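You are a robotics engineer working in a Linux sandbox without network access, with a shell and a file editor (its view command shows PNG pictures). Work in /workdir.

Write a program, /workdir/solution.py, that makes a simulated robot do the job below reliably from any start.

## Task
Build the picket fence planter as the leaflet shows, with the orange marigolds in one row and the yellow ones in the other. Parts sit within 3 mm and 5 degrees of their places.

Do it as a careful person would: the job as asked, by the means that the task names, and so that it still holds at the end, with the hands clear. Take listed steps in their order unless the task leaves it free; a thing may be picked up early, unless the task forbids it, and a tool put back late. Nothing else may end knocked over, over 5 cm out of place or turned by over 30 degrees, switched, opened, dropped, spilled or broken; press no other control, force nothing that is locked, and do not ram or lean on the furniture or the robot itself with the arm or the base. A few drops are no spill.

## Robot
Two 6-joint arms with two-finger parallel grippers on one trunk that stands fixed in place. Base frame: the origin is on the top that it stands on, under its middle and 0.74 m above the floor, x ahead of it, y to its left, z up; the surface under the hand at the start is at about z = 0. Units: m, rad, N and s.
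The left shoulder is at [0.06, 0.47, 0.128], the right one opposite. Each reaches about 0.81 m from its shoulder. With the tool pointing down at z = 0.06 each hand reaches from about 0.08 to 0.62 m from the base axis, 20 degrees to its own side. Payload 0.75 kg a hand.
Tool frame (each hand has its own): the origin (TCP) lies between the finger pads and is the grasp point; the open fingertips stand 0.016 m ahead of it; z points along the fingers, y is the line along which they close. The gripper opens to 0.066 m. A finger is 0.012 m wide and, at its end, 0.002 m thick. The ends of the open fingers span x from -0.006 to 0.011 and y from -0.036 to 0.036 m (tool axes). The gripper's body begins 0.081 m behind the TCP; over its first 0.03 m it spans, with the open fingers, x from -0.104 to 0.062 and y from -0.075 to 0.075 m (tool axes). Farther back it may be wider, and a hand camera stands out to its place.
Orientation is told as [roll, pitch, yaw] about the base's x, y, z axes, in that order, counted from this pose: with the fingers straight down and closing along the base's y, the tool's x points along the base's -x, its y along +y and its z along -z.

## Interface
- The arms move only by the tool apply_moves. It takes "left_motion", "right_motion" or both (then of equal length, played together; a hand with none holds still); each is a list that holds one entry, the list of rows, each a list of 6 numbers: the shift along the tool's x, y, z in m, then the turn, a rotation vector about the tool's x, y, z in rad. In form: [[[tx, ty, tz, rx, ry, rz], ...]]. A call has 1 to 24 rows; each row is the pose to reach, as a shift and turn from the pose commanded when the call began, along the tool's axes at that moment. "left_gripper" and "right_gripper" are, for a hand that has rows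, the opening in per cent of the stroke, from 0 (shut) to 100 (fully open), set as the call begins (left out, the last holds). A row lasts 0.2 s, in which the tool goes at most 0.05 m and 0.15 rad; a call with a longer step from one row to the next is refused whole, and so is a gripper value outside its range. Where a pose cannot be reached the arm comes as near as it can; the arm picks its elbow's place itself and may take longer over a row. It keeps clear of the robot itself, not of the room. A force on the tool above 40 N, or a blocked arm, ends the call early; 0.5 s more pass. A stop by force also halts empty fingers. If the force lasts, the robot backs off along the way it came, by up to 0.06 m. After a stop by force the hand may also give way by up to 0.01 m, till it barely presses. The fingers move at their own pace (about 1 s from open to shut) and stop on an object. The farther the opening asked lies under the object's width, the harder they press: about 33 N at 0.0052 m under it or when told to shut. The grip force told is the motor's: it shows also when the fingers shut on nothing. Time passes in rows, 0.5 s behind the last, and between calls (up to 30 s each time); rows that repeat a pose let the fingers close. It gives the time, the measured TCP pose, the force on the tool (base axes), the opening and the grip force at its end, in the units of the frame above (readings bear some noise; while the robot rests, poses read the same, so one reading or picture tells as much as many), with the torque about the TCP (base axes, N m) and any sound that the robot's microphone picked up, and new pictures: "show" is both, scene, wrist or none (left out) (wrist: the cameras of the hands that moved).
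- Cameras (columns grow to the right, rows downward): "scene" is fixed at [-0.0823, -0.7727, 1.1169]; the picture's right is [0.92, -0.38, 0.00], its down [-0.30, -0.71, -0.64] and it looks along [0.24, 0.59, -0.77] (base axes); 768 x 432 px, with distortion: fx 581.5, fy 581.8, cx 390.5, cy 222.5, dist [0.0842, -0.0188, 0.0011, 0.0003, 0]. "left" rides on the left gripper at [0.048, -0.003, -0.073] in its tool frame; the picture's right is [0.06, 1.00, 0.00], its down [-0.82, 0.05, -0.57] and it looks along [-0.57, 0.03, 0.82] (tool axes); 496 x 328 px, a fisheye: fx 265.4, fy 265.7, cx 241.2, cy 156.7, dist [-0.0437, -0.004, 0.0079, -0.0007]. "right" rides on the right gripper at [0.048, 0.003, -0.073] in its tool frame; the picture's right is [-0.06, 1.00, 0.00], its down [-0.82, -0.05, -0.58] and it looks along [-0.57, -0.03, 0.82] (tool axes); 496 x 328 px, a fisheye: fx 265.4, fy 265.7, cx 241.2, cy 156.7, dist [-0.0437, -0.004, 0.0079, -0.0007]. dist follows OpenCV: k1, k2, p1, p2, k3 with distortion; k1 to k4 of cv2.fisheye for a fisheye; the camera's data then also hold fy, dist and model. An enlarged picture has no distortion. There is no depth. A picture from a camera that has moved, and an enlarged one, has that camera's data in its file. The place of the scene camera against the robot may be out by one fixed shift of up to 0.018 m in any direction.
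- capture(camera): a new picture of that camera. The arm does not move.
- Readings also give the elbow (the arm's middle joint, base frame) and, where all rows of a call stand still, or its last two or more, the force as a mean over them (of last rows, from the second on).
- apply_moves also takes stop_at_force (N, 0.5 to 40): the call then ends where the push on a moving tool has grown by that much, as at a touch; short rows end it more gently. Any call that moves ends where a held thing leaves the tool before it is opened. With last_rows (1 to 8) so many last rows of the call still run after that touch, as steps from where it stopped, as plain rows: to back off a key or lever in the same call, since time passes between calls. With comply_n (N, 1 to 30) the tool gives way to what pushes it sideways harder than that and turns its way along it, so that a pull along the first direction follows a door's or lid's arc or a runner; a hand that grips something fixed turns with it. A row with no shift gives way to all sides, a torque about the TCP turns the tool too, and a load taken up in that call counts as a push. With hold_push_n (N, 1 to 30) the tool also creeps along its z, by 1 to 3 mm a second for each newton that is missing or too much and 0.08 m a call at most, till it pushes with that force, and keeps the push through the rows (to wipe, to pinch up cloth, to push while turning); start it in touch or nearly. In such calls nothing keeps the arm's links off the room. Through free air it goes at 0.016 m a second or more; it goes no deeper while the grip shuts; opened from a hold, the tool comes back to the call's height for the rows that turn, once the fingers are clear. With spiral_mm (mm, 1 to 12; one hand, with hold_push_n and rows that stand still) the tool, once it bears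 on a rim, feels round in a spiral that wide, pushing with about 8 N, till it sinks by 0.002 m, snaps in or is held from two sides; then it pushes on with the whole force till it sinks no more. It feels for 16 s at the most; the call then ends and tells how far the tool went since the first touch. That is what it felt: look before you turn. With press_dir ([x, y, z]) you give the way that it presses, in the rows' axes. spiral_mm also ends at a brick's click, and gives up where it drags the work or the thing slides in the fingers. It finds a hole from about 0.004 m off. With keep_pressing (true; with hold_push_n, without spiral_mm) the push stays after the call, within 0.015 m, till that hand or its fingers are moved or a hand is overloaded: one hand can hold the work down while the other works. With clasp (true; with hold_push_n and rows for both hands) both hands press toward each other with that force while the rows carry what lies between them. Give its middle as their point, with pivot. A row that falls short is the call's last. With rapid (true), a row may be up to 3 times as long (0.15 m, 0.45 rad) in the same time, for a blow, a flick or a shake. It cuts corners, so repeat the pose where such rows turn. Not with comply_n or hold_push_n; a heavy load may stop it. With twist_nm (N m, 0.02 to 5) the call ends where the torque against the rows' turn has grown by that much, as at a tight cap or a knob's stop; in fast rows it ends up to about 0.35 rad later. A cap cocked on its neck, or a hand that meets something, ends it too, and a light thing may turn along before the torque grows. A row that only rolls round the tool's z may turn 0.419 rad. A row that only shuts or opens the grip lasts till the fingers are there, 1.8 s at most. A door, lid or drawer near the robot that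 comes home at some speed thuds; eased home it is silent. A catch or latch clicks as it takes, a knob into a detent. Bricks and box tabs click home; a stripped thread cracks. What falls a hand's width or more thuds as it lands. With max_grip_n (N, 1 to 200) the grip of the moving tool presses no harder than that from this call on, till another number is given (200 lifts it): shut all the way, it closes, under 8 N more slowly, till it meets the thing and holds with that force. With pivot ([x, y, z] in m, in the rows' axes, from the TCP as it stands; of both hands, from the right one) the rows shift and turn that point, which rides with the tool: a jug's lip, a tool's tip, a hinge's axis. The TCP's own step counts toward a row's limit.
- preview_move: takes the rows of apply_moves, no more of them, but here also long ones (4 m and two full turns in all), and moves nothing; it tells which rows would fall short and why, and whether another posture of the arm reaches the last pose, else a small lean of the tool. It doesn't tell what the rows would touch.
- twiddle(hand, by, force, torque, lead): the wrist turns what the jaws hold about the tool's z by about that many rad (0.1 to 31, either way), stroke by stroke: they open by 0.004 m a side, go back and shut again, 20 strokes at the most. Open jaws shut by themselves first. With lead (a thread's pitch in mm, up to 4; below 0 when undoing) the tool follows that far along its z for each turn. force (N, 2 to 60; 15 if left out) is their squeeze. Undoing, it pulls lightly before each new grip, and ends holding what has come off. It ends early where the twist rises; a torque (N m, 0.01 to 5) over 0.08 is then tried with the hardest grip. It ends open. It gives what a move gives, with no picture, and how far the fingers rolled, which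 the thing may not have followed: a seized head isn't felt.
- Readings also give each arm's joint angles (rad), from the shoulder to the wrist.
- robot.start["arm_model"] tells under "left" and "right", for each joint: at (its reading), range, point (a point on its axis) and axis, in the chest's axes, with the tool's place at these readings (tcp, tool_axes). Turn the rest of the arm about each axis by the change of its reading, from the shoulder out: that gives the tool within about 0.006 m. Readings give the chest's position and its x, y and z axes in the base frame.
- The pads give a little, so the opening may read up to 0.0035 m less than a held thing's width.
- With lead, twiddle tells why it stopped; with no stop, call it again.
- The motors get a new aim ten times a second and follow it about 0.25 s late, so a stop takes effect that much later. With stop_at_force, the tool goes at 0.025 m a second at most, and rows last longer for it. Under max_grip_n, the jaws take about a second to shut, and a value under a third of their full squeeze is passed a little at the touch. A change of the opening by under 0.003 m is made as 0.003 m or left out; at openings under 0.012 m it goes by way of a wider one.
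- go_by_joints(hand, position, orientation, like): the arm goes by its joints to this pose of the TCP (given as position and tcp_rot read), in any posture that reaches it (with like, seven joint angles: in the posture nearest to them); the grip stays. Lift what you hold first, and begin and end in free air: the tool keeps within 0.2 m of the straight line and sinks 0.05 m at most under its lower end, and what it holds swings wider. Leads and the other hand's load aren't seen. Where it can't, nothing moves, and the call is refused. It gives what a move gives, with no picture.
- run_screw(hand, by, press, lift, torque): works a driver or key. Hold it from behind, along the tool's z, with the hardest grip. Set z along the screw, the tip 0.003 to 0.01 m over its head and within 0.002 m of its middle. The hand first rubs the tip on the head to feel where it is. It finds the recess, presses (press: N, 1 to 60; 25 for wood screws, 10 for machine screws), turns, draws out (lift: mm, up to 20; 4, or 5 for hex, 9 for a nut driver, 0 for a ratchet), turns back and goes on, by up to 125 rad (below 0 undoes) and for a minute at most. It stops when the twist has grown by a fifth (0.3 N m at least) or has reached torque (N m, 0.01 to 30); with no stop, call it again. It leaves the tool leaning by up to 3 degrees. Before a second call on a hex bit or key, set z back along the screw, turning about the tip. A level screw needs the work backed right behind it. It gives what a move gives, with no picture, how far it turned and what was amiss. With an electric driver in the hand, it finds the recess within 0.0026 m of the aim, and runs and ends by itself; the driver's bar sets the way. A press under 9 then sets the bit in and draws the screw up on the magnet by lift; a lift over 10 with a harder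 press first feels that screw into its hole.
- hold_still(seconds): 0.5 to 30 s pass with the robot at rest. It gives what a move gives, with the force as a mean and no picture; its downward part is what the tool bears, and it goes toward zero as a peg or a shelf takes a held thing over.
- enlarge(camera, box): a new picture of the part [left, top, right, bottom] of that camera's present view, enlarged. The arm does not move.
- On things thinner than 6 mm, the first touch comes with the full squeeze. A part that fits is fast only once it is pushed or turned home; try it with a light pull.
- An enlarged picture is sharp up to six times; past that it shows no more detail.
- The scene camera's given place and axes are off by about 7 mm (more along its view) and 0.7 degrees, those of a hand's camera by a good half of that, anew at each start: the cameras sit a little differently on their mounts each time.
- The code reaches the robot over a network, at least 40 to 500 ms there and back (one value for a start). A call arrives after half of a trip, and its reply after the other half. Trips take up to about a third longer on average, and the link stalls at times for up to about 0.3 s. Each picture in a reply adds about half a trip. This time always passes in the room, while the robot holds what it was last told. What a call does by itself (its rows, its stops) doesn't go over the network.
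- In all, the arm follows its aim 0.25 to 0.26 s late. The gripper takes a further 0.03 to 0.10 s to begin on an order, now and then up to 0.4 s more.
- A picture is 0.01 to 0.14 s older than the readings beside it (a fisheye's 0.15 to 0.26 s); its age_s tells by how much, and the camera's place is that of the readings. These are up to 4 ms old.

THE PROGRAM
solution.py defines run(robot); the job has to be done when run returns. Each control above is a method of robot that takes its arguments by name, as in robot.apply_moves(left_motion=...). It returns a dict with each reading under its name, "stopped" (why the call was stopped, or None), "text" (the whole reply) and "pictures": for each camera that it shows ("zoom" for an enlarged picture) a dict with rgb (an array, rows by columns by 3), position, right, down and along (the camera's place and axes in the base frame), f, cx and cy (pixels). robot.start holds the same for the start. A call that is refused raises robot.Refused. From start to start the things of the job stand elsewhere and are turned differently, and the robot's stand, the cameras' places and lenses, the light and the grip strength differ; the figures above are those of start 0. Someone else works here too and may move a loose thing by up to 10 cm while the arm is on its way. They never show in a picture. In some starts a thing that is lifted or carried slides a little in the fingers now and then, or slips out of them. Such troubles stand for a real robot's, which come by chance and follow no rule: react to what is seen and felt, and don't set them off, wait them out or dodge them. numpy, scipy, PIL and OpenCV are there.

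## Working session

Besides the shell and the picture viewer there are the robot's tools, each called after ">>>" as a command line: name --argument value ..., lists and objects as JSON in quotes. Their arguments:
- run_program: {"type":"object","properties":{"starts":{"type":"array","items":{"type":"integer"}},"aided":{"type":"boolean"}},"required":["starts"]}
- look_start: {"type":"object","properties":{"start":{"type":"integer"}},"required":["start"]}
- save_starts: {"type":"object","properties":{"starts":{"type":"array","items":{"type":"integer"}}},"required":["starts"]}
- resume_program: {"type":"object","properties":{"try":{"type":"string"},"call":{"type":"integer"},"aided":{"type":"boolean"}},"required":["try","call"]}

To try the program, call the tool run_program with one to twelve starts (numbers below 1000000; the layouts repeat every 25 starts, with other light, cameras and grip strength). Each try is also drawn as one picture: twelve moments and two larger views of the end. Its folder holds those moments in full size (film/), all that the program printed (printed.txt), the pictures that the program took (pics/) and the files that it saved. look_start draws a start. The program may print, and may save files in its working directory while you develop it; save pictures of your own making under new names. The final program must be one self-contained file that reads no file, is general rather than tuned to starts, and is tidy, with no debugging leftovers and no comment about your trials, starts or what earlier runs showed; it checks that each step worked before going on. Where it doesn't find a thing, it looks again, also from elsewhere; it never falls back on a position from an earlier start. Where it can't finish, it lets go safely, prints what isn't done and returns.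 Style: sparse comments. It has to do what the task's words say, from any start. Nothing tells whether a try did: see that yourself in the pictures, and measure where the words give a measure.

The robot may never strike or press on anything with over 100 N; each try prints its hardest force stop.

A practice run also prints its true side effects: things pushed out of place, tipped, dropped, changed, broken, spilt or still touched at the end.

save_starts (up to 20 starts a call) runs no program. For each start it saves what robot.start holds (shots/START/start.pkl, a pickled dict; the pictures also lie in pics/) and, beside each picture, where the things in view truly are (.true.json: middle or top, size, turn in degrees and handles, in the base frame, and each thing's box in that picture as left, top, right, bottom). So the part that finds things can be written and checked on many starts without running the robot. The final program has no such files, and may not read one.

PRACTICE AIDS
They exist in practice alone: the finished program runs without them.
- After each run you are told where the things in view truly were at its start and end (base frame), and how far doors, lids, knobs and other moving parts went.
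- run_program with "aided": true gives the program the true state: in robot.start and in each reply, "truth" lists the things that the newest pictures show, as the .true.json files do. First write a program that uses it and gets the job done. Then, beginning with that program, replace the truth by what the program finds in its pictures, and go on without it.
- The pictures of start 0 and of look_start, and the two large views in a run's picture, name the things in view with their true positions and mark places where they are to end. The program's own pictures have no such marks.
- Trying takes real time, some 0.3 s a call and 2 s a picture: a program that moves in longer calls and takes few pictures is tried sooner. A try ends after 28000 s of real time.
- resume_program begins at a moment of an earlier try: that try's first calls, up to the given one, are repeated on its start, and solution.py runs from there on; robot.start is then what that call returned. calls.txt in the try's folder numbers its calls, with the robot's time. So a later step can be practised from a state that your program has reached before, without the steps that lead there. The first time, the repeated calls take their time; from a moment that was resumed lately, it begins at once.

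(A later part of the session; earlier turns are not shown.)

```bash
cd /workdir; tail -n +39 runs/012_start2/dbg.txt | cut -c1-150 | head -130
```

```text
 202 c89 pick -> right stem block cost 0.00 tip[ 0.  0. 15.] z[ 0.  0. -1.] x[-1.  0.  0.] w56 at [  82. -108.    1.] cpu 1.0
 207 c91   fit refit stem block sh 0.75 n 602 [ 0.2 -0.  -0.1 -0.6 -1.  -0.4] fit002.jpg
 207 c91   fit refit stem block sh 0.89 n 149  
 209 c92      steer settle z 45.6 [-0.2 -0.3  8.5] [-1. -7.  3.  2. -9. -1.]
 210 c93      steer settle z 45.6 [ 0.3 -0.9  5. ] [ -2.  -3.   3.   4. -13.  -3.]
 211 c94      steer settle z 45.6 [ 0.5 -1.5  2.3] [ -3.   1.   2.   7. -16.  -4.]
 213 c95      steer glide z 35.6 [0.7 0.8 3.1] [ -2.   3.   6.   8. -20.  -3.]
 214 c96      steer glide z 25.6 [0.9 0.7 0.1] [ -1.   3.   6.   7. -19.  -0.]
 215 c97      steer glide z 15.6 [ 0.2 -0.8  0.5] [ -0.   5.   3.   7. -18.   2.]
 216 c98      steer settle z 15.6 [ 0.1 -2.1 -1.6] [  0.   4.   1.   7. -18.   0.]
 217 c99      steer settle z 15.6 [ 0.3 -1.4 -1.4] [  0.   4.  -1.   8. -17.  -1.]
 218 c100      steer settle z 15.6 [ 0.  -0.6 -0.9] [  0.   3.  -2.   8. -16.  -1.]
 220 c101 jaws -> right gap 55.0 cpu 0.0
 221 c102      steer glide z 10.6 [-0.7 -1.7 -4.2] [ -0.  -0.  -5.   8. -12.  -0.]
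 223 c103      steer glide z 20.6 [-0.6 -0.7 -1.8] [ -1.  -4.  -4.   8. -15.   0.]
 224 c104      steer glide z 30.6 [-0.4  0.1 -1.3] [ -1.  -4.  -5.   7. -12.  -3.]
 225 c105      steer glide z 40.6 [-0.1  0.1 -0.3] [ -2.  -6.  -4.   8. -13.  -5.]
 226 c106      steer glide z 50.6 [-0.6  0.3 -0.3] [ -4.  -7.  -3.  10. -14.  -8.]
 226 c106 insert right cost 0.00 stop -0 at [ 0.  0. 12.]
 241 c110      steer settle z 82.0 [-2.1 -1.4  4.2] [-1. -7. -4.  0. -4.  0.]
 242 c111      steer settle z 82.0 [-1.9 -1.5  1.3] [-1. -3. -8.  1. -2.  1.]
 247 c113   fit landmark base sh 0.74 n 189 [-0.4 -0.9  0.4  2.1  0.4 -2.1] 
 253 c115   fit landmark base sh 0.65 n 839 [0.1 0.7 0.6 0.9 0.6 2.4] 
 253 c115   fit refit stem block sh 0.91 n 423 [-0.7 -0.5 -0.5 -0.3  4.2  0.4] fit003.jpg
 253 c115   fit refit stem block sh 0.92 n 212  
 254 c116      steer glide z 73.8 [-0.2 -0.7  2.5] [-1. -1. -7.  1. -5.  1.]
 256 c117      steer glide z 65.0 [-0.  -0.6  2.5] [-1.  1. -6.  2. -8.  1.]
 257 c118      steer glide z 56.2 [ 0.3 -0.3  1. ] [-1.  1. -6.  3. -8.  1.]
 258 c119      steer glide z 47.4 [-0.8  0.6  0.6] [-2.  2. -6.  1. -8.  1.]
 259 c120      steer glide z 38.6 [0.1 1.1 0. ] [-2.  1. -3. -0. -9.  2.]
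 261 c121      steer glide z 29.8 [0.2 0.9 0.7] [ -2.   0.  -1.  -1. -10.   3.]
 262 c122      steer glide z 21.0 [ 0.2 -0.5  1.1] [ -1.   2.  -2.  -2. -10.   4.]
 262 c123   fit landmark base sh 0.73 n 592 [-0.5  0.6  0.3  4.1  0.5 -0.4] 
 262 c123   fit refit stem block sh 0.83 n 673 [-0.1  0.1 -0.   0.1 -0.4 -0.2] fit004.jpg
 262 c123   fit refit stem block sh 0.89 n 188  
 264 c124      steer settle z 17.5 [ 0.3 -0.7  0.5] [ 0.  3. -4. -3. -9.  5.]
 265 c125      steer settle z 17.5 [-0.6 -1.9 -2.8] [ 1.  3. -8. -4. -7.  6.]
 266 c126      steer settle z 17.5 [ 0.2 -1.1 -1.2] [ 2.  1. -7. -4. -9.  7.]
 267 c127      steer settle z 17.5 [ 0.1 -1.4 -0.8] [  3.  -0.  -6.  -3. -12.   8.]
 268 c128      steer settle z 17.5 [ 0.2 -0.2 -0.7] [  3.  -2.  -4.  -2. -14.   9.]
 269 c129      steer insert z 14.5 [ 0.4 -0.6 -2.2] [  3.  -2.  -8.  -1. -10.   5.]
 270 c130      steer insert z 11.5 [ 0.4 -0.6  0.7] [  2.  -0. -10.   1.  -9.   2.]
 271 c131      steer settle z 11.5 [0.6 0.4 1. ] [  2.   1. -10.   2.  -8.   2.]
 273 c133 jaws -> right gap 64.2 cpu 0.0
 274 c134      steer glide z 38.0 [-1.1 -0.4 -6.1] [  2.  -3. -10.   0.  -7.   3.]
 276 c135      steer glide z 48.0 [-1.  -0.8 -7.1] [  3.  -7.  -7.  -1. -11.   3.]
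 277 c136      steer glide z 58.0 [-0.4 -0.8 -6. ] [  2. -11. -10.   1.  -7.   3.]
 278 c137      steer glide z 68.0 [-0.   1.  -2.7] [  1. -15.  -7.   1.  -8.   2.]
 279 c138      steer glide z 78.0 [-0.4  0.6 -0.7] [  1. -18.  -4.   1. -11.   1.]
 279 c138 insert -> True cpu 1.6
 283 c140   fit landmark base sh 0.67 n 695 [-0.3  0.2  0.4  2.1  0.4  0.6] 
 291 c143   fit landmark base sh 0.67 n 827 [ 1.  -0.3  0.1  1.  -0.4  0.7] 
 291 c143   fit refit stem block sh 0.93 n 403 [ 0.1 -0.7 -0.   1.3  0.5  1.3] fit005.jpg
 291 c143   fit refit stem block sh 0.94 n 195  
 291 c143 check -> [ 0.06 -0.68 -0.04  1.27  0.48  1.27] cpu 0.7
 291 c143 pick -> left long panel cost 0.41 tip[-9.  0. 44.] z[ 0.5   0.   -0.87] x[-0.9  0.  -0.5] w7 at [315. 259.   8.] cpu 2.4
 303 c147   fit refit long panel sh 0.66 n 809 [ 0.4  0.5  0.1 -3.7  3.9 -0.5] fit006.jpg
 303 c147   fit refit long panel sh 0.73 n 437  
 303 c147 pick -> left long panel cost 0.42 tip[-9.  0. 44.] z[-0.5   0.   -0.87] x[ 0.9  0.  -0.5] w7 at [315. 259.   8.] cpu 1.2
 311 c150   fit refit long panel sh 0.71 n 1036 [ 0.1 -0.1 -0.3  1.2 -0.3  0.9] fit007.jpg
 311 c150   fit refit long panel sh 0.95 n 222  
 313 c151 jaws -> left gap 19.5 cpu 0.0
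 315 c152      steer settle z 77.8 [-0.6  0.6  6.7] [-2. -7.  3. -2. -9.  2.]
 316 c153      steer settle z 77.8 [-1.4  0.4  5.3] [ -4.  -3.   3.  -2. -13.   2.]
 317 c154      steer settle z 77.8 [-1.4  0.3  3.2] [ -5.   1.   3.  -3. -17.   2.]
 318 c155      steer glide z 69.1 [-0.3 -0.4  1.8] [ -5.   3.   4.  -2. -20.  -0.]
 320 c156      steer glide z 60.5 [-0.4  0.3  2.3] [ -5.   7.   4.  -4. -21.   4.]
 321 c157      steer glide z 51.8 [-1.   0.3  1.1] [ -4.  11.   1.  -4. -20.   6.]
 322 c158      steer settle z 51.8 [-1.5  0.4 -1.5] [ -4.  10.  -0.  -4. -20.   7.]
 323 c159      steer settle z 51.8 [-1.  -0.4 -1.6] [ -2.   9.  -3.  -3. -17.   6.]
 324 c160      steer settle z 51.8 [-0.7 -0.5 -1.3] [ -1.   8.  -4.   0. -14.   3.]
 325 c161      steer settle z 51.8 [-0.4 -0.9 -0.7] [  0.   7.  -5.   2. -12.   2.]
 327 c162 jaws -> left gap 6.1 cpu 0.0
 328 c163      steer glide z 17.8 [-1.7  0.7 -3.4] [ 1.  4. -9.  5. -9. -2.]
 329 c164      steer glide z 27.8 [ 0.4  0.1 -1.5] [  0.   0.  -6.   3. -11.  -1.]
 330 c165      steer glide z 37.8 [-0.2  0.8 -0.5] [ -1.  -2.  -3.   0. -15.  -0.]
 332 c166      steer glide z 47.8 [ 0.4  0.5 -0.1] [ -1.  -4.  -1.  -2. -17.   2.]
 333 c167      steer glide z 57.8 [-0.6  0.6  0.5] [ -2.  -3.  -1.  -2. -19.   1.]
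 333 c167 insert left cost 0.00 stop -0 at [  0. -42.  12.]
 338 c169      steer settle z 87.0 [-1.1  0.7  4.2] [  0. -10.   4.   1.  -9.  -1.]
 339 c170      steer settle z 87.0 [-0.9  0.4  4.2] [  1.  -9.   8.   1. -13.  -2.]
 343 c172   fit landmark base sh 0.75 n 331 [ 0.6 -0.1  0.7 -1.5  0.2 -0.7] 
 349 c174   fit landmark base sh 0.80 n 427 [ 0.2 -0.1  1.1 -1.4  0.2  2.3] 
 349 c174   fit refit long panel sh 0.74 n 960 [ 1.  -0.4  0.4 -6.9 -6.3  3.6] fit008.jpg
 349 c174   fit refit long panel sh 0.79 n 397  
 350 c175      steer glide z 82.4 [-0.9  0.8  0.5] [  2. -10.  12.  -1. -17.  -2.]
 351 c176      steer glide z 76.0 [-2.4  2.1 -7.7] [  2. -12.   8.   1. -15.  -3.]
 351 c177   fit landmark base sh 0.80 n 368 [-0.3  0.1  0.5  0.3  1.7 -1.8] 
 351 c177   fit refit long panel sh 0.70 n 1422 [-0.   0.2  0.1  1.4 -1.9 -0.8] fit009.jpg
 351 c177   fit refit long panel sh 0.78 n 390  
 353 c178      steer settle z 72.5 [-1.6  1.3 -3.2] [  1. -13.   5.   4. -15.  -5.]
 354 c179      steer settle z 72.5 [-0.6 -0.4 -2.4] [  0. -13.   2.   8. -12.  -8.]
 355 c180      steer settle z 72.5 [-0.2  0.6 -2. ] [  2. -13.  -2.   4.  -9.  -4.]
 356 c181      steer settle z 72.5 [-1.1  1.1 -1.2] [  3. -13.  -3.   0. -11.  -0.]
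 357 c182      steer settle z 72.5 [-1.4  0.5 -0.6] [  3. -13.  -3.   3. -14.  -2.]
 358 c183      steer settle z 72.5 [ 0.5 -0.3  2.1] [  2. -13.   0.   5. -16.  -5.]
 360 c184      steer settle z 72.5 [ 1.8 -0.6  0.4] [  2. -13.  -0.   4. -13.  -6.]
 361 c185      steer settle z 72.5 [-0.   0.1  2.4] [  2. -13.   4.   3. -17.  -5.]
 362 c186      steer settle z 72.5 [ 0.1 -0.2  1.5] [  3. -13.   6.   1. -19.  -1.]
 363 c187      steer settle z 72.5 [ 0.4 -0.5 -0.1] [  3. -13.   5.  -1. -17.   2.]
 364 c188      steer settle z 72.5 [-0.4 -0.9 -0.6] [  3. -12.   2.   1. -13.  -1.]
 365 c189      steer settle z 72.5 [-0.9  0.7  0.3] [  3. -11.   2.   3. -15.  -2.]
 366 c190      steer insert z 69.5 [0.7 0.  2. ] [  3. -11.   5.   3. -17.  -5.]
 367 c191      steer insert z 66.5 [ 1.  -0.1  1.1] [  2. -10.   4.   2. -15.  -2.]
 368 c192      steer insert z 63.5 [ 1.  -0.3  1.8] [  2.  -9.   4.  -0. -13.   0.]
 369 c193      steer insert z 60.5 [-0.  -0.3  1.2] [  2.  -8.   4.   2. -14.  -2.]
 370 c194      steer insert z 57.5 [-0.1 -0.2  3.1] [  2.  -7.   7.   3. -17.  -5.]
 371 c195      steer insert z 50.5 [ 0.2 -0.6  1. ] [  2.  -7.   9.   4. -18.  -8.]
 373 c196      steer insert z 43.5 [ 0.2 -0.2  0.6] [  2.  -8.  12.   4. -20.  -9.]
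 374 c197      steer insert z 36.5 [-0.8  0.4  1.2] [  2.  -7.  12.   5. -23.  -8.]
 375 c198      steer insert z 29.5 [-0.1  0.6 -0.4] [  2.  -5.   8.   3. -19.  -6.]
 376 c199      steer insert z 22.5 [ 0.2 -0.1  0.6] [  2.  -3.   6.   1. -17.  -5.]
 377 c200      steer insert z 15.5 [-0.5  0.2 -1.4] [  2.  -2.   2.   4. -13.  -5.]
 378 c201      steer insert z 11.5 [-0.6  0.5  0.5] [  2.  -1.   0.   4. -12.  -5.]
 379 c202      steer settle z 11.5 [-0.2  0.2  0.2] [  2.   0.  -2.   4. -11.  -4.]
 381 c204 jaws -> left gap 15.0 cpu 0.0
 383 c205      steer glide z 63.0 [ -1.1   2.3 -13.4] [  1.  -4.  -3.   5. -12.  -5.]
 384 c206      steer glide z 71.6 [ 0.8  0.9 -8.6] [  1.  -8.  -3.   4. -11.  -3.]
 385 c207      steer glide z 80.2 [ 0.4 -0.8 -5.5] [  1. -12.   1.   2. -15.  -1.]
 387 c208      steer glide z 88.9 [ 0.3 -1.6 -3.9] [  1. -16.   5.   4. -16.  -1.]
 388 c209      steer glide z 97.5 [ 0.9 -0.4 -2.4] [  1. -18.   5.   3. -13.  -2.]
 388 c209 insert -> True cpu 1.6
 392 c211   fit landmark base sh 0.82 n 332 [-0.1 -0.2  0.4  0.1  0.3 -0.5] 
 397 c213   fit landmark base sh 0.67 n 881 [-0.2  1.4 -0.   2.3 -2.  -1.7] 
 397 c213   fit refit long panel sh 0.78 n 452 [-0.6  0.2 -0.1 -1.1  1.  -0.5] fit010.jpg
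 397 c213   fit refit long panel sh 0.76 n 206  
 397 c213 check -> [-0.64  0.18 -0.14 -1.08  1.04 -0.48] cpu 0.8
 397 c213 pick -> left long panel cost 0.41 tip[-9.  0. 44.] z[ 0.5   0.   -0.87] x[-0.9  0.  -0.5] w7 at [371. 259.   8.] cpu 1.1
 406 c215 jaws -> left gap 65.9 cpu 0.0
 413 c219   fit refit long panel sh 0.77 n 866 [ 1.6  0.5 -0.2 -4.5  3.9  0.3] fit011.jpg
```

```bash
cd /workdir && wc -l src/*.py dev/*.py && cat mk.sh && grep -v steer runs/012_start2/dbg.txt | tail -70
```

```text
   157 src/a_geom.py
   258 src/b_vision.py
   160 src/c_parts.py
   138 src/d_arm.py
   298 src/e_scene.py
   103 src/f_motion.py
   128 src/g_plan.py
   286 src/h_job.py
    17 dev/an4.py
    21 dev/cal1.py
    26 dev/cal2.py
    39 dev/cal3.py
    28 dev/cal4.py
    14 dev/cov.py
    27 dev/e2.py
    33 dev/e3.py
     8 dev/e4.py
    18 dev/e5.py
    44 dev/explib.py
    28 dev/fing.py
    29 dev/fing2.py
    29 dev/fit1.py
    50 dev/geo.py
    59 dev/geofit.py
    76 dev/hooks.py
    34 dev/lay.py
    21 dev/lib.py
    13 dev/mont.py
    26 dev/st.py
    32 dev/sv1.py
    19 dev/sv2.py
    12 dev/tab.py
  2231 total
#!/bin/sh
# mk.sh final | mk.sh <mode>
cd /workdir
if [ "$1" = final ]; then cat src/*.py > solution.py; else (cat src/*.py dev/hooks.py; echo "MODE='$1'"; [ -n "$2" ] && cat $2) > solution.py; fi
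python -c "import ast;ast.parse(open('/workdir/solution.py').read())" && wc -l solution.py
 598 c337   fit refit short panel sh 0.69 n 668 [-0.   0.1  0.1 -1.8  2.2  0. ] fit021.jpg
 598 c337   fit refit short panel sh 0.75 n 191  
 622 c359 jaws -> right gap 15.0 cpu 0.0
 628 c364 insert -> True cpu 1.2
 632 c366   fit landmark base sh 0.68 n 315 [-0.4 -0.2  0.4  1.7  2.   5.7] 
 638 c368   fit landmark base sh 0.53 n 453 [ 0.9 -0.2 -0.3 -0.6 -0.   1.3] fit022.jpg
 638 c368   fit refit short panel sh 0.58 n 253 [ 0.4  0.1 -0.2 -4.4  1.6 -0.6] fit023.jpg
 638 c368   fit refit short panel sh 0.52 n 171  
 638 c368 check -> [ 0.37  0.14 -0.16 -4.36  1.59 -0.59] cpu 0.5
 638 c368 pick -> right short panel cost 0.06 tip[ 0.  0. 44.] z[ 0.26  0.   -0.97] x[-1.   0.  -0.3] w7 at [ 388. -325.    8.] cpu 0.6
 645 c370 jaws -> right gap 65.4 cpu 0.0
 652 c374   fit refit short panel sh 0.84 n 438 [ 0.1  1.1 -0.3 -3.2  2.  -6. ] fit024.jpg
 652 c374   fit refit short panel sh 0.86 n 191  
 652 c374 pick -> right short panel cost 0.07 tip[ 0.  0. 44.] z[-0.26  0.   -0.97] x[ 1.   0.  -0.3] w7 at [ 387. -325.    8.] cpu 0.6
 656 c376   fit refit short panel sh 0.86 n 531 [-0.   0.  -0.   0.8 -0.  -0.7] fit025.jpg
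 656 c376   fit refit short panel sh 0.95 n 93  
 658 c377 jaws -> right gap 20.2 cpu 0.0
 667 c384 jaws -> right gap 6.1 cpu 0.0
 674 c389 insert right cost 0.00 stop -0 at [87.  0. 12.]
 688 c395   fit landmark base sh 0.66 n 497 [-0.3  0.8  1.3  0.1  4.5 -0.4] 
 695 c397   fit landmark base sh 0.71 n 556 [ 0.1 -0.8 -0.4  0.1 -1.4 -1. ] 
 695 c397   fit refit short panel sh 0.70 n 431 [-0.  -0.6  0.2 -5.6 -4.8  7. ] fit026.jpg
 695 c397   fit refit short panel sh 0.73 n 174  
 698 c400   fit landmark base sh 0.70 n 514 [ 0.  -0.1 -0.1  0.3 -0.9 -0.2] 
 698 c400   fit refit short panel sh 0.66 n 661 [-0.1 -0.1 -0.  -0.2 -0.3 -1.4] fit027.jpg
 698 c400   fit refit short panel sh 0.75 n 177  
 724 c424 jaws -> right gap 15.0 cpu 0.0
 730 c429 insert -> True cpu 1.5
 734 c431   fit landmark base sh 0.68 n 475 [ 0.2 -0.3 -0.3 -0.9 -2.4 -0.2] 
 740 c433   fit landmark base sh 0.73 n 430 [-0.7  0.4  0.5 -0.8  1.5 -0.6] 
 740 c433   fit refit short panel sh 0.77 n 376 [-0.6  0.1 -0.4  1.9 -0.3 -2.2] fit028.jpg
 740 c433   fit refit short panel sh 0.74 n 244  
 740 c433 check -> [-0.6   0.13 -0.41  1.91 -0.29 -2.16] cpu 0.7
 740 c433 pick -> right orange marigold cost 0.14 tip[ 6.  0. 96.] z[0.99 0.   0.12] x[ 0.1  0.  -1. ] w5 at [ 211. -190.    5.] cpu 2.4
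 752 c435 jaws -> right gap 65.4 cpu 0.0
 760 c439   fit refit orange marigold sh 0.74 n 234 [  4.   -2.2   0.3 -20.4 -10.2   0. ] fit029.jpg
 760 c439   fit refit orange marigold sh 0.76 n 130  
 760 c439 pick -> right orange marigold cost 0.14 tip[ 6.  0. 96.] z[0.99 0.   0.12] x[ 0.1  0.  -1. ] w5 at [ 213. -191.    1.] cpu 0.9
 765 c441   fit refit orange marigold sh 0.70 n 326 [ 0.8 -1.   0.5 -9.8 -8.2  0. ] fit030.jpg
 765 c441   fit refit orange marigold sh 0.61 n 92  
 767 c442 jaws -> right gap 17.9 cpu 0.0
 777 c450 jaws -> right gap 2.6 cpu 0.0
 783 c455 insert right cost 0.00 stop 6 at [-62. -18.   6.]
 799 c461   fit landmark base sh 0.51 n 83 [-1.   0.2  0.2 -0.1  0.6  1. ] fit031.jpg
 805 c463   fit landmark base sh 0.68 n 624 [ 0.5 -0.7  0.2 -1.9 -0.9 -2. ] 
 805 c463   fit refit orange marigold sh 0.66 n 225 [ -0.7  -0.8   0.8 -14.9  18.3  -0. ] fit032.jpg
 805 c463   fit refit orange marigold sh 0.54 n 113  
 811 c469   fit landmark base sh 0.67 n 607 [ 0.3 -0.4  0.1 -1.5 -0.1 -1.5] 
 811 c469   fit refit orange marigold sh 0.57 n 336 [ -0.8  -1.8  -0.4 -15.8   8.1  -0. ] fit033.jpg
 811 c469   fit refit orange marigold sh 0.55 n 102  
 828 c484 jaws -> right gap 12.6 cpu 0.0
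 834 c489 insert -> True cpu 0.9
 842 c492   fit landmark base sh 0.65 n 592 [ 0.1 -0.1  0.1  1.  -0.6 -1.1] 
 848 c494   fit landmark base sh 0.71 n 160 [ 1.6  0.6  0.4  0.9  0.6 -3. ] 
 848 c494   fit refit orange marigold sh 0.70 n 179 [ -1.6   0.5  -6.5 -54.1  -2.5   0.1] fit034.jpg
 848 c494   fit refit orange marigold sh 0.76 n 94  
 848 c494 check -> [ -1.58   0.51  -6.55 -54.07  -2.51   0.07] cpu 0.5
 848 c494 pick -> left orange marigold cost 0.14 tip[ 6.  0. 96.] z[0.99 0.   0.12] x[ 0.1  0.  -1. ] w5 at [182.  81.   0.] cpu 1.4
 858 c498   fit refit orange marigold sh 0.80 n 266 [-1.1 -0.8  0.5 -5.  10.8 -0. ] fit035.jpg
 858 c498   fit refit orange marigold sh 0.87 n 130  
 858 c498 pick -> left orange marigold cost 0.14 tip[ 6.  0. 96.] z[0.99 0.   0.12] x[ 0.1  0.  -1. ] w5 at [181.  81.   2.] cpu 1.2
 863 c500   fit refit orange marigold sh 0.75 n 356 [ 0.  -0.   0.  -1.4 -0.9 -0. ] fit036.jpg
 863 c500   fit refit orange marigold sh 0.72 n 90  
 865 c501 jaws -> left gap 17.4 cpu 0.0
 877 c511 jaws -> left gap 2.6 cpu 0.0
 884 c516 insert left cost 0.00 stop 6 at [ 38. -18.   6.]
 896 c521 jaws -> right gap 65.9 cpu 0.0
 900 c523   fit landmark base sh 0.67 n 74 [-1.6 -0.5  0.1 -0.2  0.3  1.2] 
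 900 c523 TROUBLE the base is not where it was
 900 c523 cpu 70.749047022
```

```bash
cd /workdir && cat src/a_geom.py src/b_vision.py
```

```text
"""Builds the picket fence planter with two arms, guided by the hand cameras."""
import itertools
from collections import namedtuple
from functools import cache, cached_property

import cv2
import numpy as np
from scipy import ndimage
from scipy.optimize import least_squares
from scipy.spatial import ConvexHull
from scipy.spatial.transform import Rotation

PI = np.pi
MM = 0.001
DEG = PI / 180
EX, EY, EZ = np.eye(3)
DOWN = np.diag([-1.0, 1.0, -1.0])
PIXEL_ORIGIN = 0.5
norm = np.linalg.norm
Fit = namedtuple("Fit", "pose info share count")
Sight = namedtuple("Sight", "view camera blockers")
rng = np.random.default_rng(0)


# ---------------------------------------------------------------- geometry

def vec(*values):
    return np.array(values, float)


def unit(v):
    return v / (norm(v, axis=-1, keepdims=True) + 1e-12)


def cross(a, b):
    return a[..., [1, 2, 0]] * b[..., [2, 0, 1]] - a[..., [2, 0, 1]] * b[..., [1, 2, 0]]


def wrap(angle, period=2 * PI):
    return (angle + period / 2) % period - period / 2


def rot(v):
    return cv2.Rodrigues(np.array(v, float))[0]


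def rotvec(R):
    return Rotation.from_matrix(R).as_rotvec()


def pose(p=(0, 0, 0), R=None):
    T = np.eye(4)
    T[:3, 3] = p
    if R is not None:
        T[:3, :3] = R
    return T


def flat(x, y, yaw, z=0.0):
    return pose((x, y, z), rot(EZ * yaw))


def yaw_of(T):
    return np.arctan2(T[1, 0], T[0, 0])


def heading(yaw):
    return vec(np.cos(yaw), np.sin(yaw), 0)


def inv(T):
    return pose(-T[:3, :3].T @ T[:3, 3], T[:3, :3].T)


def place(T, points):
    return np.asarray(points) @ T[:3, :3].T + T[:3, 3]


def twist(x):
    return pose(x[:3], rot(x[3:6]))


def untwist(T):
    return np.r_[T[:3, 3], rotvec(T[:3, :3])]


def adjoint(T):
    """Takes a small motion told in the axes of T to the axes that T is told in."""
    A = np.kron(np.eye(2), T[:3, :3])
    A[:3, 3:] = cross(T[:3, 3], T[:3, :3].T).T
    return A


def shifted(T, by):
    return pose(T[:3, 3] + by, T[:3, :3])


def blend(A, B, s):
    return A @ twist(untwist(inv(A) @ B) * s)


def swing(a, b):
    """The least rotation that takes direction a to direction b."""
    axis = cross(a, b)
    return rot(unit(axis) * np.arctan2(norm(axis), a @ b))


def frame(z, x):
    z = unit(z)
    y = unit(cross(z, x))
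    return np.column_stack([cross(y, z), y, z])


class Chain:
    """Waist, shoulder, elbow and a spherical wrist."""
    JOINTS = [0, 1, 3, 4, 5, 6]

    def __init__(self, model, chest):
        points = np.array(model["point"]) + chest
        mirror = model["axis"][0][2]
        self.limits = np.array(model["range"])[self.JOINTS]
        self.shoulder = points[1]
        upper = points[3] - points[1]
        self.upper = norm(upper)
        self.fore = norm(points[5] - points[3])
        self.hand = norm(np.array(model["tcp"]) + chest - points[5])
        self.crook = np.arctan2(upper @ heading(mirror * model["at"][0]), upper[2]) - model["at"][1]

    def links(self, q):
        out = heading(q[0])
        a, b = q[1] + self.crook, q[1] + q[2]
        elbow = self.shoulder + self.upper * (out * np.sin(a) + EZ * np.cos(a))
        wrist = elbow + self.fore * (out * np.sin(b) + EZ * np.cos(b))
        R = rot(EZ * q[0]) @ rot(EY * b) @ rot(EZ * q[3]) @ rot(EY * q[4]) @ rot(EZ * q[5])
        return elbow, wrist, pose(wrist + self.hand * R[:, 2], R)

    def forward(self, q):
        return self.links(q)[2]

    def jacobian(self, q):
        elbow, wrist, T = self.links(q)
        side, fore = heading(q[0] + PI / 2), unit(wrist - elbow)
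        axes = np.array([EZ, side, side, fore, rot(fore * q[3]) @ side, T[:3, 2]])
        levers = T[:3, 3] - np.array([self.shoulder, self.shoulder, elbow, wrist, wrist, wrist])
        return np.vstack([cross(axes, levers).T, axes.T])

    def inverse(self, T):
        """Joint angles with the wrist bent forward; out of reach, the arm is straight."""
        w = T[:3, 3] - self.hand * T[:3, 2] - self.shoulder
        cosine = np.clip((w @ w - self.upper ** 2 - self.fore ** 2) / (2 * self.upper * self.fore), -1, 1)
        bend = np.arccos(cosine)
        a = np.arctan2(np.hypot(w[0], w[1]), w[2])
        a -= np.arctan2(self.fore * np.sin(bend), self.upper + self.fore * cosine)
        waist = np.arctan2(w[1], w[0])
        M = (rot(EZ * waist) @ rot(EY * (a + bend))).T @ T[:3, :3]
        return vec(waist, a - self.crook, bend + self.crook, np.arctan2(M[1, 2], M[0, 2]),
                   np.arccos(np.clip(M[2, 2], -1, 1)), np.arctan2(M[2, 1], -M[2, 0]))


# ---------------------------------------------------------------- shapes

class Shape:
    """A union of convex solids, given by their corners in millimetres."""

    def __init__(self, solids, holes=()):
        self.solids = [np.array(s, float) * MM for s in solids]
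        self.holes = holes
        self.corners = np.vstack(self.solids)
        self.low, self.high = self.corners.min(axis=0), self.corners.max(axis=0)
        self.faces = []
        for corners in self.solids:
            planes = ConvexHull(corners).equations
            self.faces.append(planes[np.unique(np.round(planes, 5) + 0.0, axis=0, return_index=True)[1]])
        most = max(map(len, self.faces))
        self.planes = np.array([np.vstack([f] + [f[:1]] * (most - len(f))) for f in self.faces])

    def segments(self):
        for corners, planes in zip(self.solids, self.faces):
            on = np.abs(corners @ planes[:, :3].T + planes[:, 3]) < 1e-7
            for i, j in itertools.combinations(range(len(corners)), 2):
                if (on[i] & on[j]).sum() >= 2:
                    yield corners[i], corners[j]

    @cache
    def skin(self, step):
        points = [self.corners]
        for corners in self.solids:
            for triangle in corners[ConvexHull(corners).simplices]:
                n = 1 + int(1.5 * np.ptp(triangle, axis=0).max() / step)
                points.append(np.array([(i, j, n - i - j) for i in range(n + 1) for j in range(n + 1 - i)]) @ triangle / n)
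        points = np.vstack(points)
        return points[np.unique(np.rint(points / step) + 0.0, axis=0, return_index=True)[1]]

    @cached_property
    def edges(self):
        points, along = [], []
        for a, b in self.segments():
            if norm(b - a) > 2.8 * MM:
                n = np.clip(int(norm(b - a) / (4 * MM)), 2, 40)
                points += list(np.linspace(a, b, n + 2)[1:-1])
                along += [unit(b - a)] * n
        points, along = np.array(points), np.array(along)
        u = unit(cross(along, vec(0.31, 0.57, 0.76)))
        buried = sum(self.distance(points + 1e-4 * (u * np.cos(a) + cross(along, u) * np.sin(a))) < 0
                     for a in np.arange(24) * PI / 12)
        real = (buried != 12) & (buried < 23)
        out = np.array([heading(a) for a in np.arange(14) * PI / 7])
        return (np.vstack([points[real]] + [hole + HOLE_RADIUS * out for hole in self.holes]),
                np.vstack([along[real]] + [cross(EZ, out)] * len(self.holes)))

    def outline(self, eye):
        """Points on the edges seen from eye, their directions and how rough they are."""
        points, along = self.edges
        seen = ~self.hides(eye, points, -2e-5)
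        return points[seen], along[seen], np.zeros(seen.sum())

    def distance(self, points):
        """A lower bound on the distance to the shape, negative inside."""
        return (self.planes[..., :3] @ points.T + self.planes[..., 3:]).max(axis=1).min(axis=0)

    def hides(self, eye, points, grow):
        at_eye = (self.planes[..., :3] @ eye + self.planes[..., 3] - grow)[..., None].astype(np.float32)
        rate = self.planes[..., :3].astype(np.float32) @ (points - eye).T.astype(np.float32) + 1e-12
        meet = -at_eye / rate
        enter = np.where(rate < 0, meet, 0).max(axis=1)
        leave = np.where(rate > 0, meet, 1).min(axis=1)
        return np.any(np.maximum(enter, 0) < np.minimum(leave, 1), axis=0)


def slab(x, y, z):
    """Corners of a box or rectangle; a lone x or y is a half width."""
    spans = [(-v, v) if np.isscalar(v) else v for v in (x, y)]
    return np.array(list(itertools.product(*spans, np.atleast_1d(z))), float)


def stack(*layers):
    return np.vstack([slab(*layer) for layer in layers])


def mirrored(solids, x=(1, -1), y=(1, -1)):
    return [s * (i, j, 1) for s in solids for i in x for j in y]


def turned(profile, sides=8):
    return np.array([r * heading(2 * PI * k / sides) + z * EZ for z, r in profile for k in range(sides)])


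# ---------------------------------------------------------------- pictures

COLOURS = {
    "table": lambda red, blue, light: (abs(red) < 0.09) & (abs(blue) < 0.08),
    "green": lambda red, blue, light: (red < 0.0) & (blue < -0.15) & (light > 0.2),
    "wood": lambda red, blue, light: (abs(red - 0.46) < 0.14) & (abs(blue + 0.36) < 0.21) & (light > 0.35),
    "white": lambda red, blue, light: (abs(red - 0.22) < 0.09) & (abs(blue + 0.04) < 0.1) & (light > 0.7),
    "yellow": lambda red, blue, light: (abs(red - 0.42) < 0.2) & (blue < -0.7) & (light > 0.25),
    "orange": lambda red, blue, light: (red > 0.66) & (blue < -0.3) & (light > 0.25),
}


class View:
    """One picture with its lens; points are given in the camera's frame."""

    def __init__(self, picture, cast=(0, 0)):
        rgb = picture["rgb"]
        self.size = vec(rgb.shape[1], rgb.shape[0])
        self.f = picture["f"]
        self.scale = vec(self.f, picture.get("fy", self.f))
        self.centre = vec(picture["cx"], picture["cy"]) - PIXEL_ORIGIN
        self.fisheye = picture.get("model") == "fisheye"
        self.dist = picture["dist"] if self.fisheye else np.zeros(4)
        axes = np.column_stack([picture["right"], picture["down"], picture["along"]])
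        self.told = pose(picture["position"], rot(rotvec(axes)))
        self.smooth = cv2.GaussianBlur(rgb.astype(np.float32), (0, 0), 0.8)
        self.cast = cast

    def bend(self, a):
        k, s = self.dist, a * a
        return 1 + s * (k[0] + s * (k[1] + s * (k[2] + s * k[3])))

    def project(self, P):
        off = norm(P[..., :2], axis=-1, keepdims=True) + 1e-12
        depth = np.maximum(P[..., 2:], 1e-4)
        a = np.arctan2(off, depth) if self.fisheye else off / depth
        return P[..., :2] / off * a * self.bend(a) * self.scale + self.centre

    def rays(self, pixels):
        u = (np.asarray(pixels, float) - self.centre) / self.scale
        a = off = norm(u, axis=-1, keepdims=True) + 1e-12
        for _ in range(5):
            a = off / self.bend(a)
        if not self.fisheye:
            a = np.arctan(a)
        return np.concatenate([u / off * np.sin(a), np.cos(a)], axis=-1)

    def inside(self, pixels, margin=3):
        return np.all((pixels >= margin) & (pixels <= self.size - 1 - margin), axis=-1)

    @cached_property
    def chroma(self):
        """Red and blue against green, and the brightness, all counted from the table's."""
        red, green, blue = cv2.split(np.log(self.smooth + 3))
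        red, blue, light = red - green - self.cast[0], blue - green - self.cast[1], self.smooth.max(axis=2)
        table = (np.abs(red) < 0.06) & (np.abs(blue) < 0.06)
        return red, blue, light / (np.median(light[table]) if table.mean() > 0.03 else 100)

    def mask(self, colour):
        return COLOURS[colour](*self.chroma).astype(np.float32)

    def table_colour(self):
        red, blue, _ = self.chroma
        table = (self.smooth[..., 1] > 40) & (red < -0.08) & (blue > -0.2)
        return float(np.median(red[table])), float(np.median(blue[table]))

    def blobs(self, colour, thinnest):
        mask = cv2.morphologyEx(self.mask(colour).astype(np.uint8), cv2.MORPH_OPEN, np.ones((thinnest, thinnest)))
        return [c[:, 0] for c in cv2.findContours(mask, cv2.RETR_EXTERNAL, cv2.CHAIN_APPROX_NONE)[0]]


def sample(image, pixels):
    """Values at an (n, m, 2) array of pixel places."""
    return cv2.remap(image, pixels.astype(np.float32), None, cv2.INTER_LINEAR, borderMode=cv2.BORDER_REPLICATE)


def in_sight(sight, points):
    """Which points lie in the picture with no blocker, given as (shape, pose, margin), in front."""
    seen = sight.view.inside(sight.view.project(place(inv(sight.camera), points)), 4)
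    for shape, at, grow in sight.blockers:
        if seen.any():
            back = inv(at)
            seen[seen] = ~shape.hides(place(back, sight.camera[:3, 3]), place(back, points[seen]), grow)
    return seen


def edge_frames(sight, shape, T):
    """For each edge point in sight: its pixel, its normal and how it moves with the pose."""
    view, local = sight.view, inv(sight.camera) @ T
    points, along, rough = shape.outline(inv(local)[:3, 3])
    P, D = place(local, points), along @ local[:3, :3].T
    keep = in_sight(sight, place(T, points)) & (norm(cross(unit(P), D), axis=1) > 0.25)
    points, P, D = points[keep], P[keep], D[keep]
    across = unit(cross(P, D))
    pixels = view.project(P)
    normal = unit(view.project(P + 1e-5 * D) - pixels)[:, ::-1] * (1, -1)
    gain = np.sum((view.project(P + 1e-5 * across) - pixels) * normal, axis=1) / 1e-5
    across = across @ local[:3, :3]
    return pixels, normal, gain[:, None] * np.hstack([across, cross(points, across)]), rough[keep]


def edge_peaks(view, pixels, normal, reach):
    """Offsets and strengths of the contrast peaks across each edge point."""
    steps = np.arange(-reach - 2, reach + 3)
    line = pixels[:, None] + steps[None, :, None] * normal[:, None]
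    side = (normal[:, ::-1] * (1, -1))[:, None]
    profile = sum(sample(view.smooth, line + k * side) for k in (-1.5, 0, 1.5)) / 3
    level = profile[:, 2:-2].mean(axis=2) + 40
    slope = norm(profile[:, 2:] - profile[:, :-2], axis=2)
    a, b, c = slope[:, :-2], slope[:, 1:-1], slope[:, 2:]
    slant = norm(sample(view.smooth, line + side) - sample(view.smooth, line - side), axis=2)[:, 2:-2]
    offset = steps[2:-2] + np.clip(0.5 * (a - c) / np.minimum(a - 2 * b + c, -1e-6), -0.5, 0.5)
    strength = np.clip(((b - slant) / level - 0.02) / 0.08, 0, 1) * ((b >= a) & (b > c))
    return offset, strength


def measure_edges(sights, shape, T, reach):
    frames = [(s.view, *edge_frames(s, shape, T)) for s in sights]
    frames = [f for f in frames if len(f[1])]
    if sum(len(f[1]) for f in frames) < 12:
        return None
    J, rough = np.vstack([f[3] for f in frames]), np.concatenate([f[4] for f in frames])
    gain = norm(J[:, :3], axis=1)
    peaks = [edge_peaks(*f[:3], int(np.clip(np.percentile(gain, 90) * reach, 4, 90))) for f in frames]
    return J, gain, rough, np.vstack([p[0] for p in peaks]), np.vstack([p[1] for p in peaks])


def search_edges(sights, shape, T, spread, reach):
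    """A coarse match among random poses around T."""
    measured = measure_edges(sights, shape, T, reach)
    if measured is None:
        return T
    J, gain, _, _, strength = (m[::1 + len(measured[0]) // 400] for m in measured)
    middle, rows = strength.shape[1] // 2 + 1, np.arange(len(J))[:, None]
    tries = rng.normal(size=(3000, 6)) * spread * rng.uniform(0.2, 1.3, (3000, 1))
    for width in np.geomspace(max(reach / 7, 0.5 * MM), 0.5 * MM, 6):
        size = max(1.0, width * np.median(gain))
        tent = -np.abs(np.arange(-int(2 * size), int(2 * size) + 1))[None] / (2 * size + 1)
        near = np.pad(ndimage.grey_dilation(strength, structure=tent), ((0, 0), (1, 1)))
        score = near[rows, np.clip(np.rint(J @ tries.T).astype(int) + middle, 0, 2 * middle)].sum(axis=0)
        best = tries[np.argsort(-score)[:40]]
        metric = J.T @ J / (len(J) * size ** 2) + np.diag(9 / spread ** 2)
        steps = rng.normal(size=(1200, 6)) @ np.linalg.cholesky(np.linalg.inv(metric)).T
        tries = np.vstack([best, np.repeat(best, 30, axis=0) + 0.6 * steps])
    return T @ twist(best[0])


def fit_edges(sights, shape, guess, spread, reach=6 * MM):
    """Refines a pose; returns it, its information and the share of its edges that were found."""
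    spread = np.repeat(spread, 6 // len(spread))
    stiff = np.diag(1 / spread ** 2)
    T = search_edges(sights, shape, guess, spread, reach) if reach else guess
    for coarse in (1.2 * MM, 0.7 * MM):
        measured = measure_edges(sights, shape, T, 3 * MM)
        if measured is None:
            return Fit(guess, np.zeros((6, 6)), 0.0, 0)
        J, gain, rough, offset, strength = measured
        drift, x, rows = untwist(inv(guess) @ T), np.zeros(6), np.arange(len(J))
        for fine in np.geomspace(coarse, coarse / 2, 5):
            width = np.maximum((fine + rough) * gain, 0.6 + 0.4 * fine / MM)
            vote = strength * np.exp(-0.5 * ((offset - (J @ x)[:, None]) / width[:, None]) ** 2)
            best = vote.argmax(axis=1)
            found = vote[rows, best]
            weight = found / np.maximum(width, 1.0) ** 2
            info = J.T @ (J * weight[:, None])
            x = np.linalg.solve(info + stiff, J.T @ (weight * offset[rows, best]) - stiff @ drift)
        T = T @ twist(x)
    return Fit(T, info, found.mean(), len(found))
```

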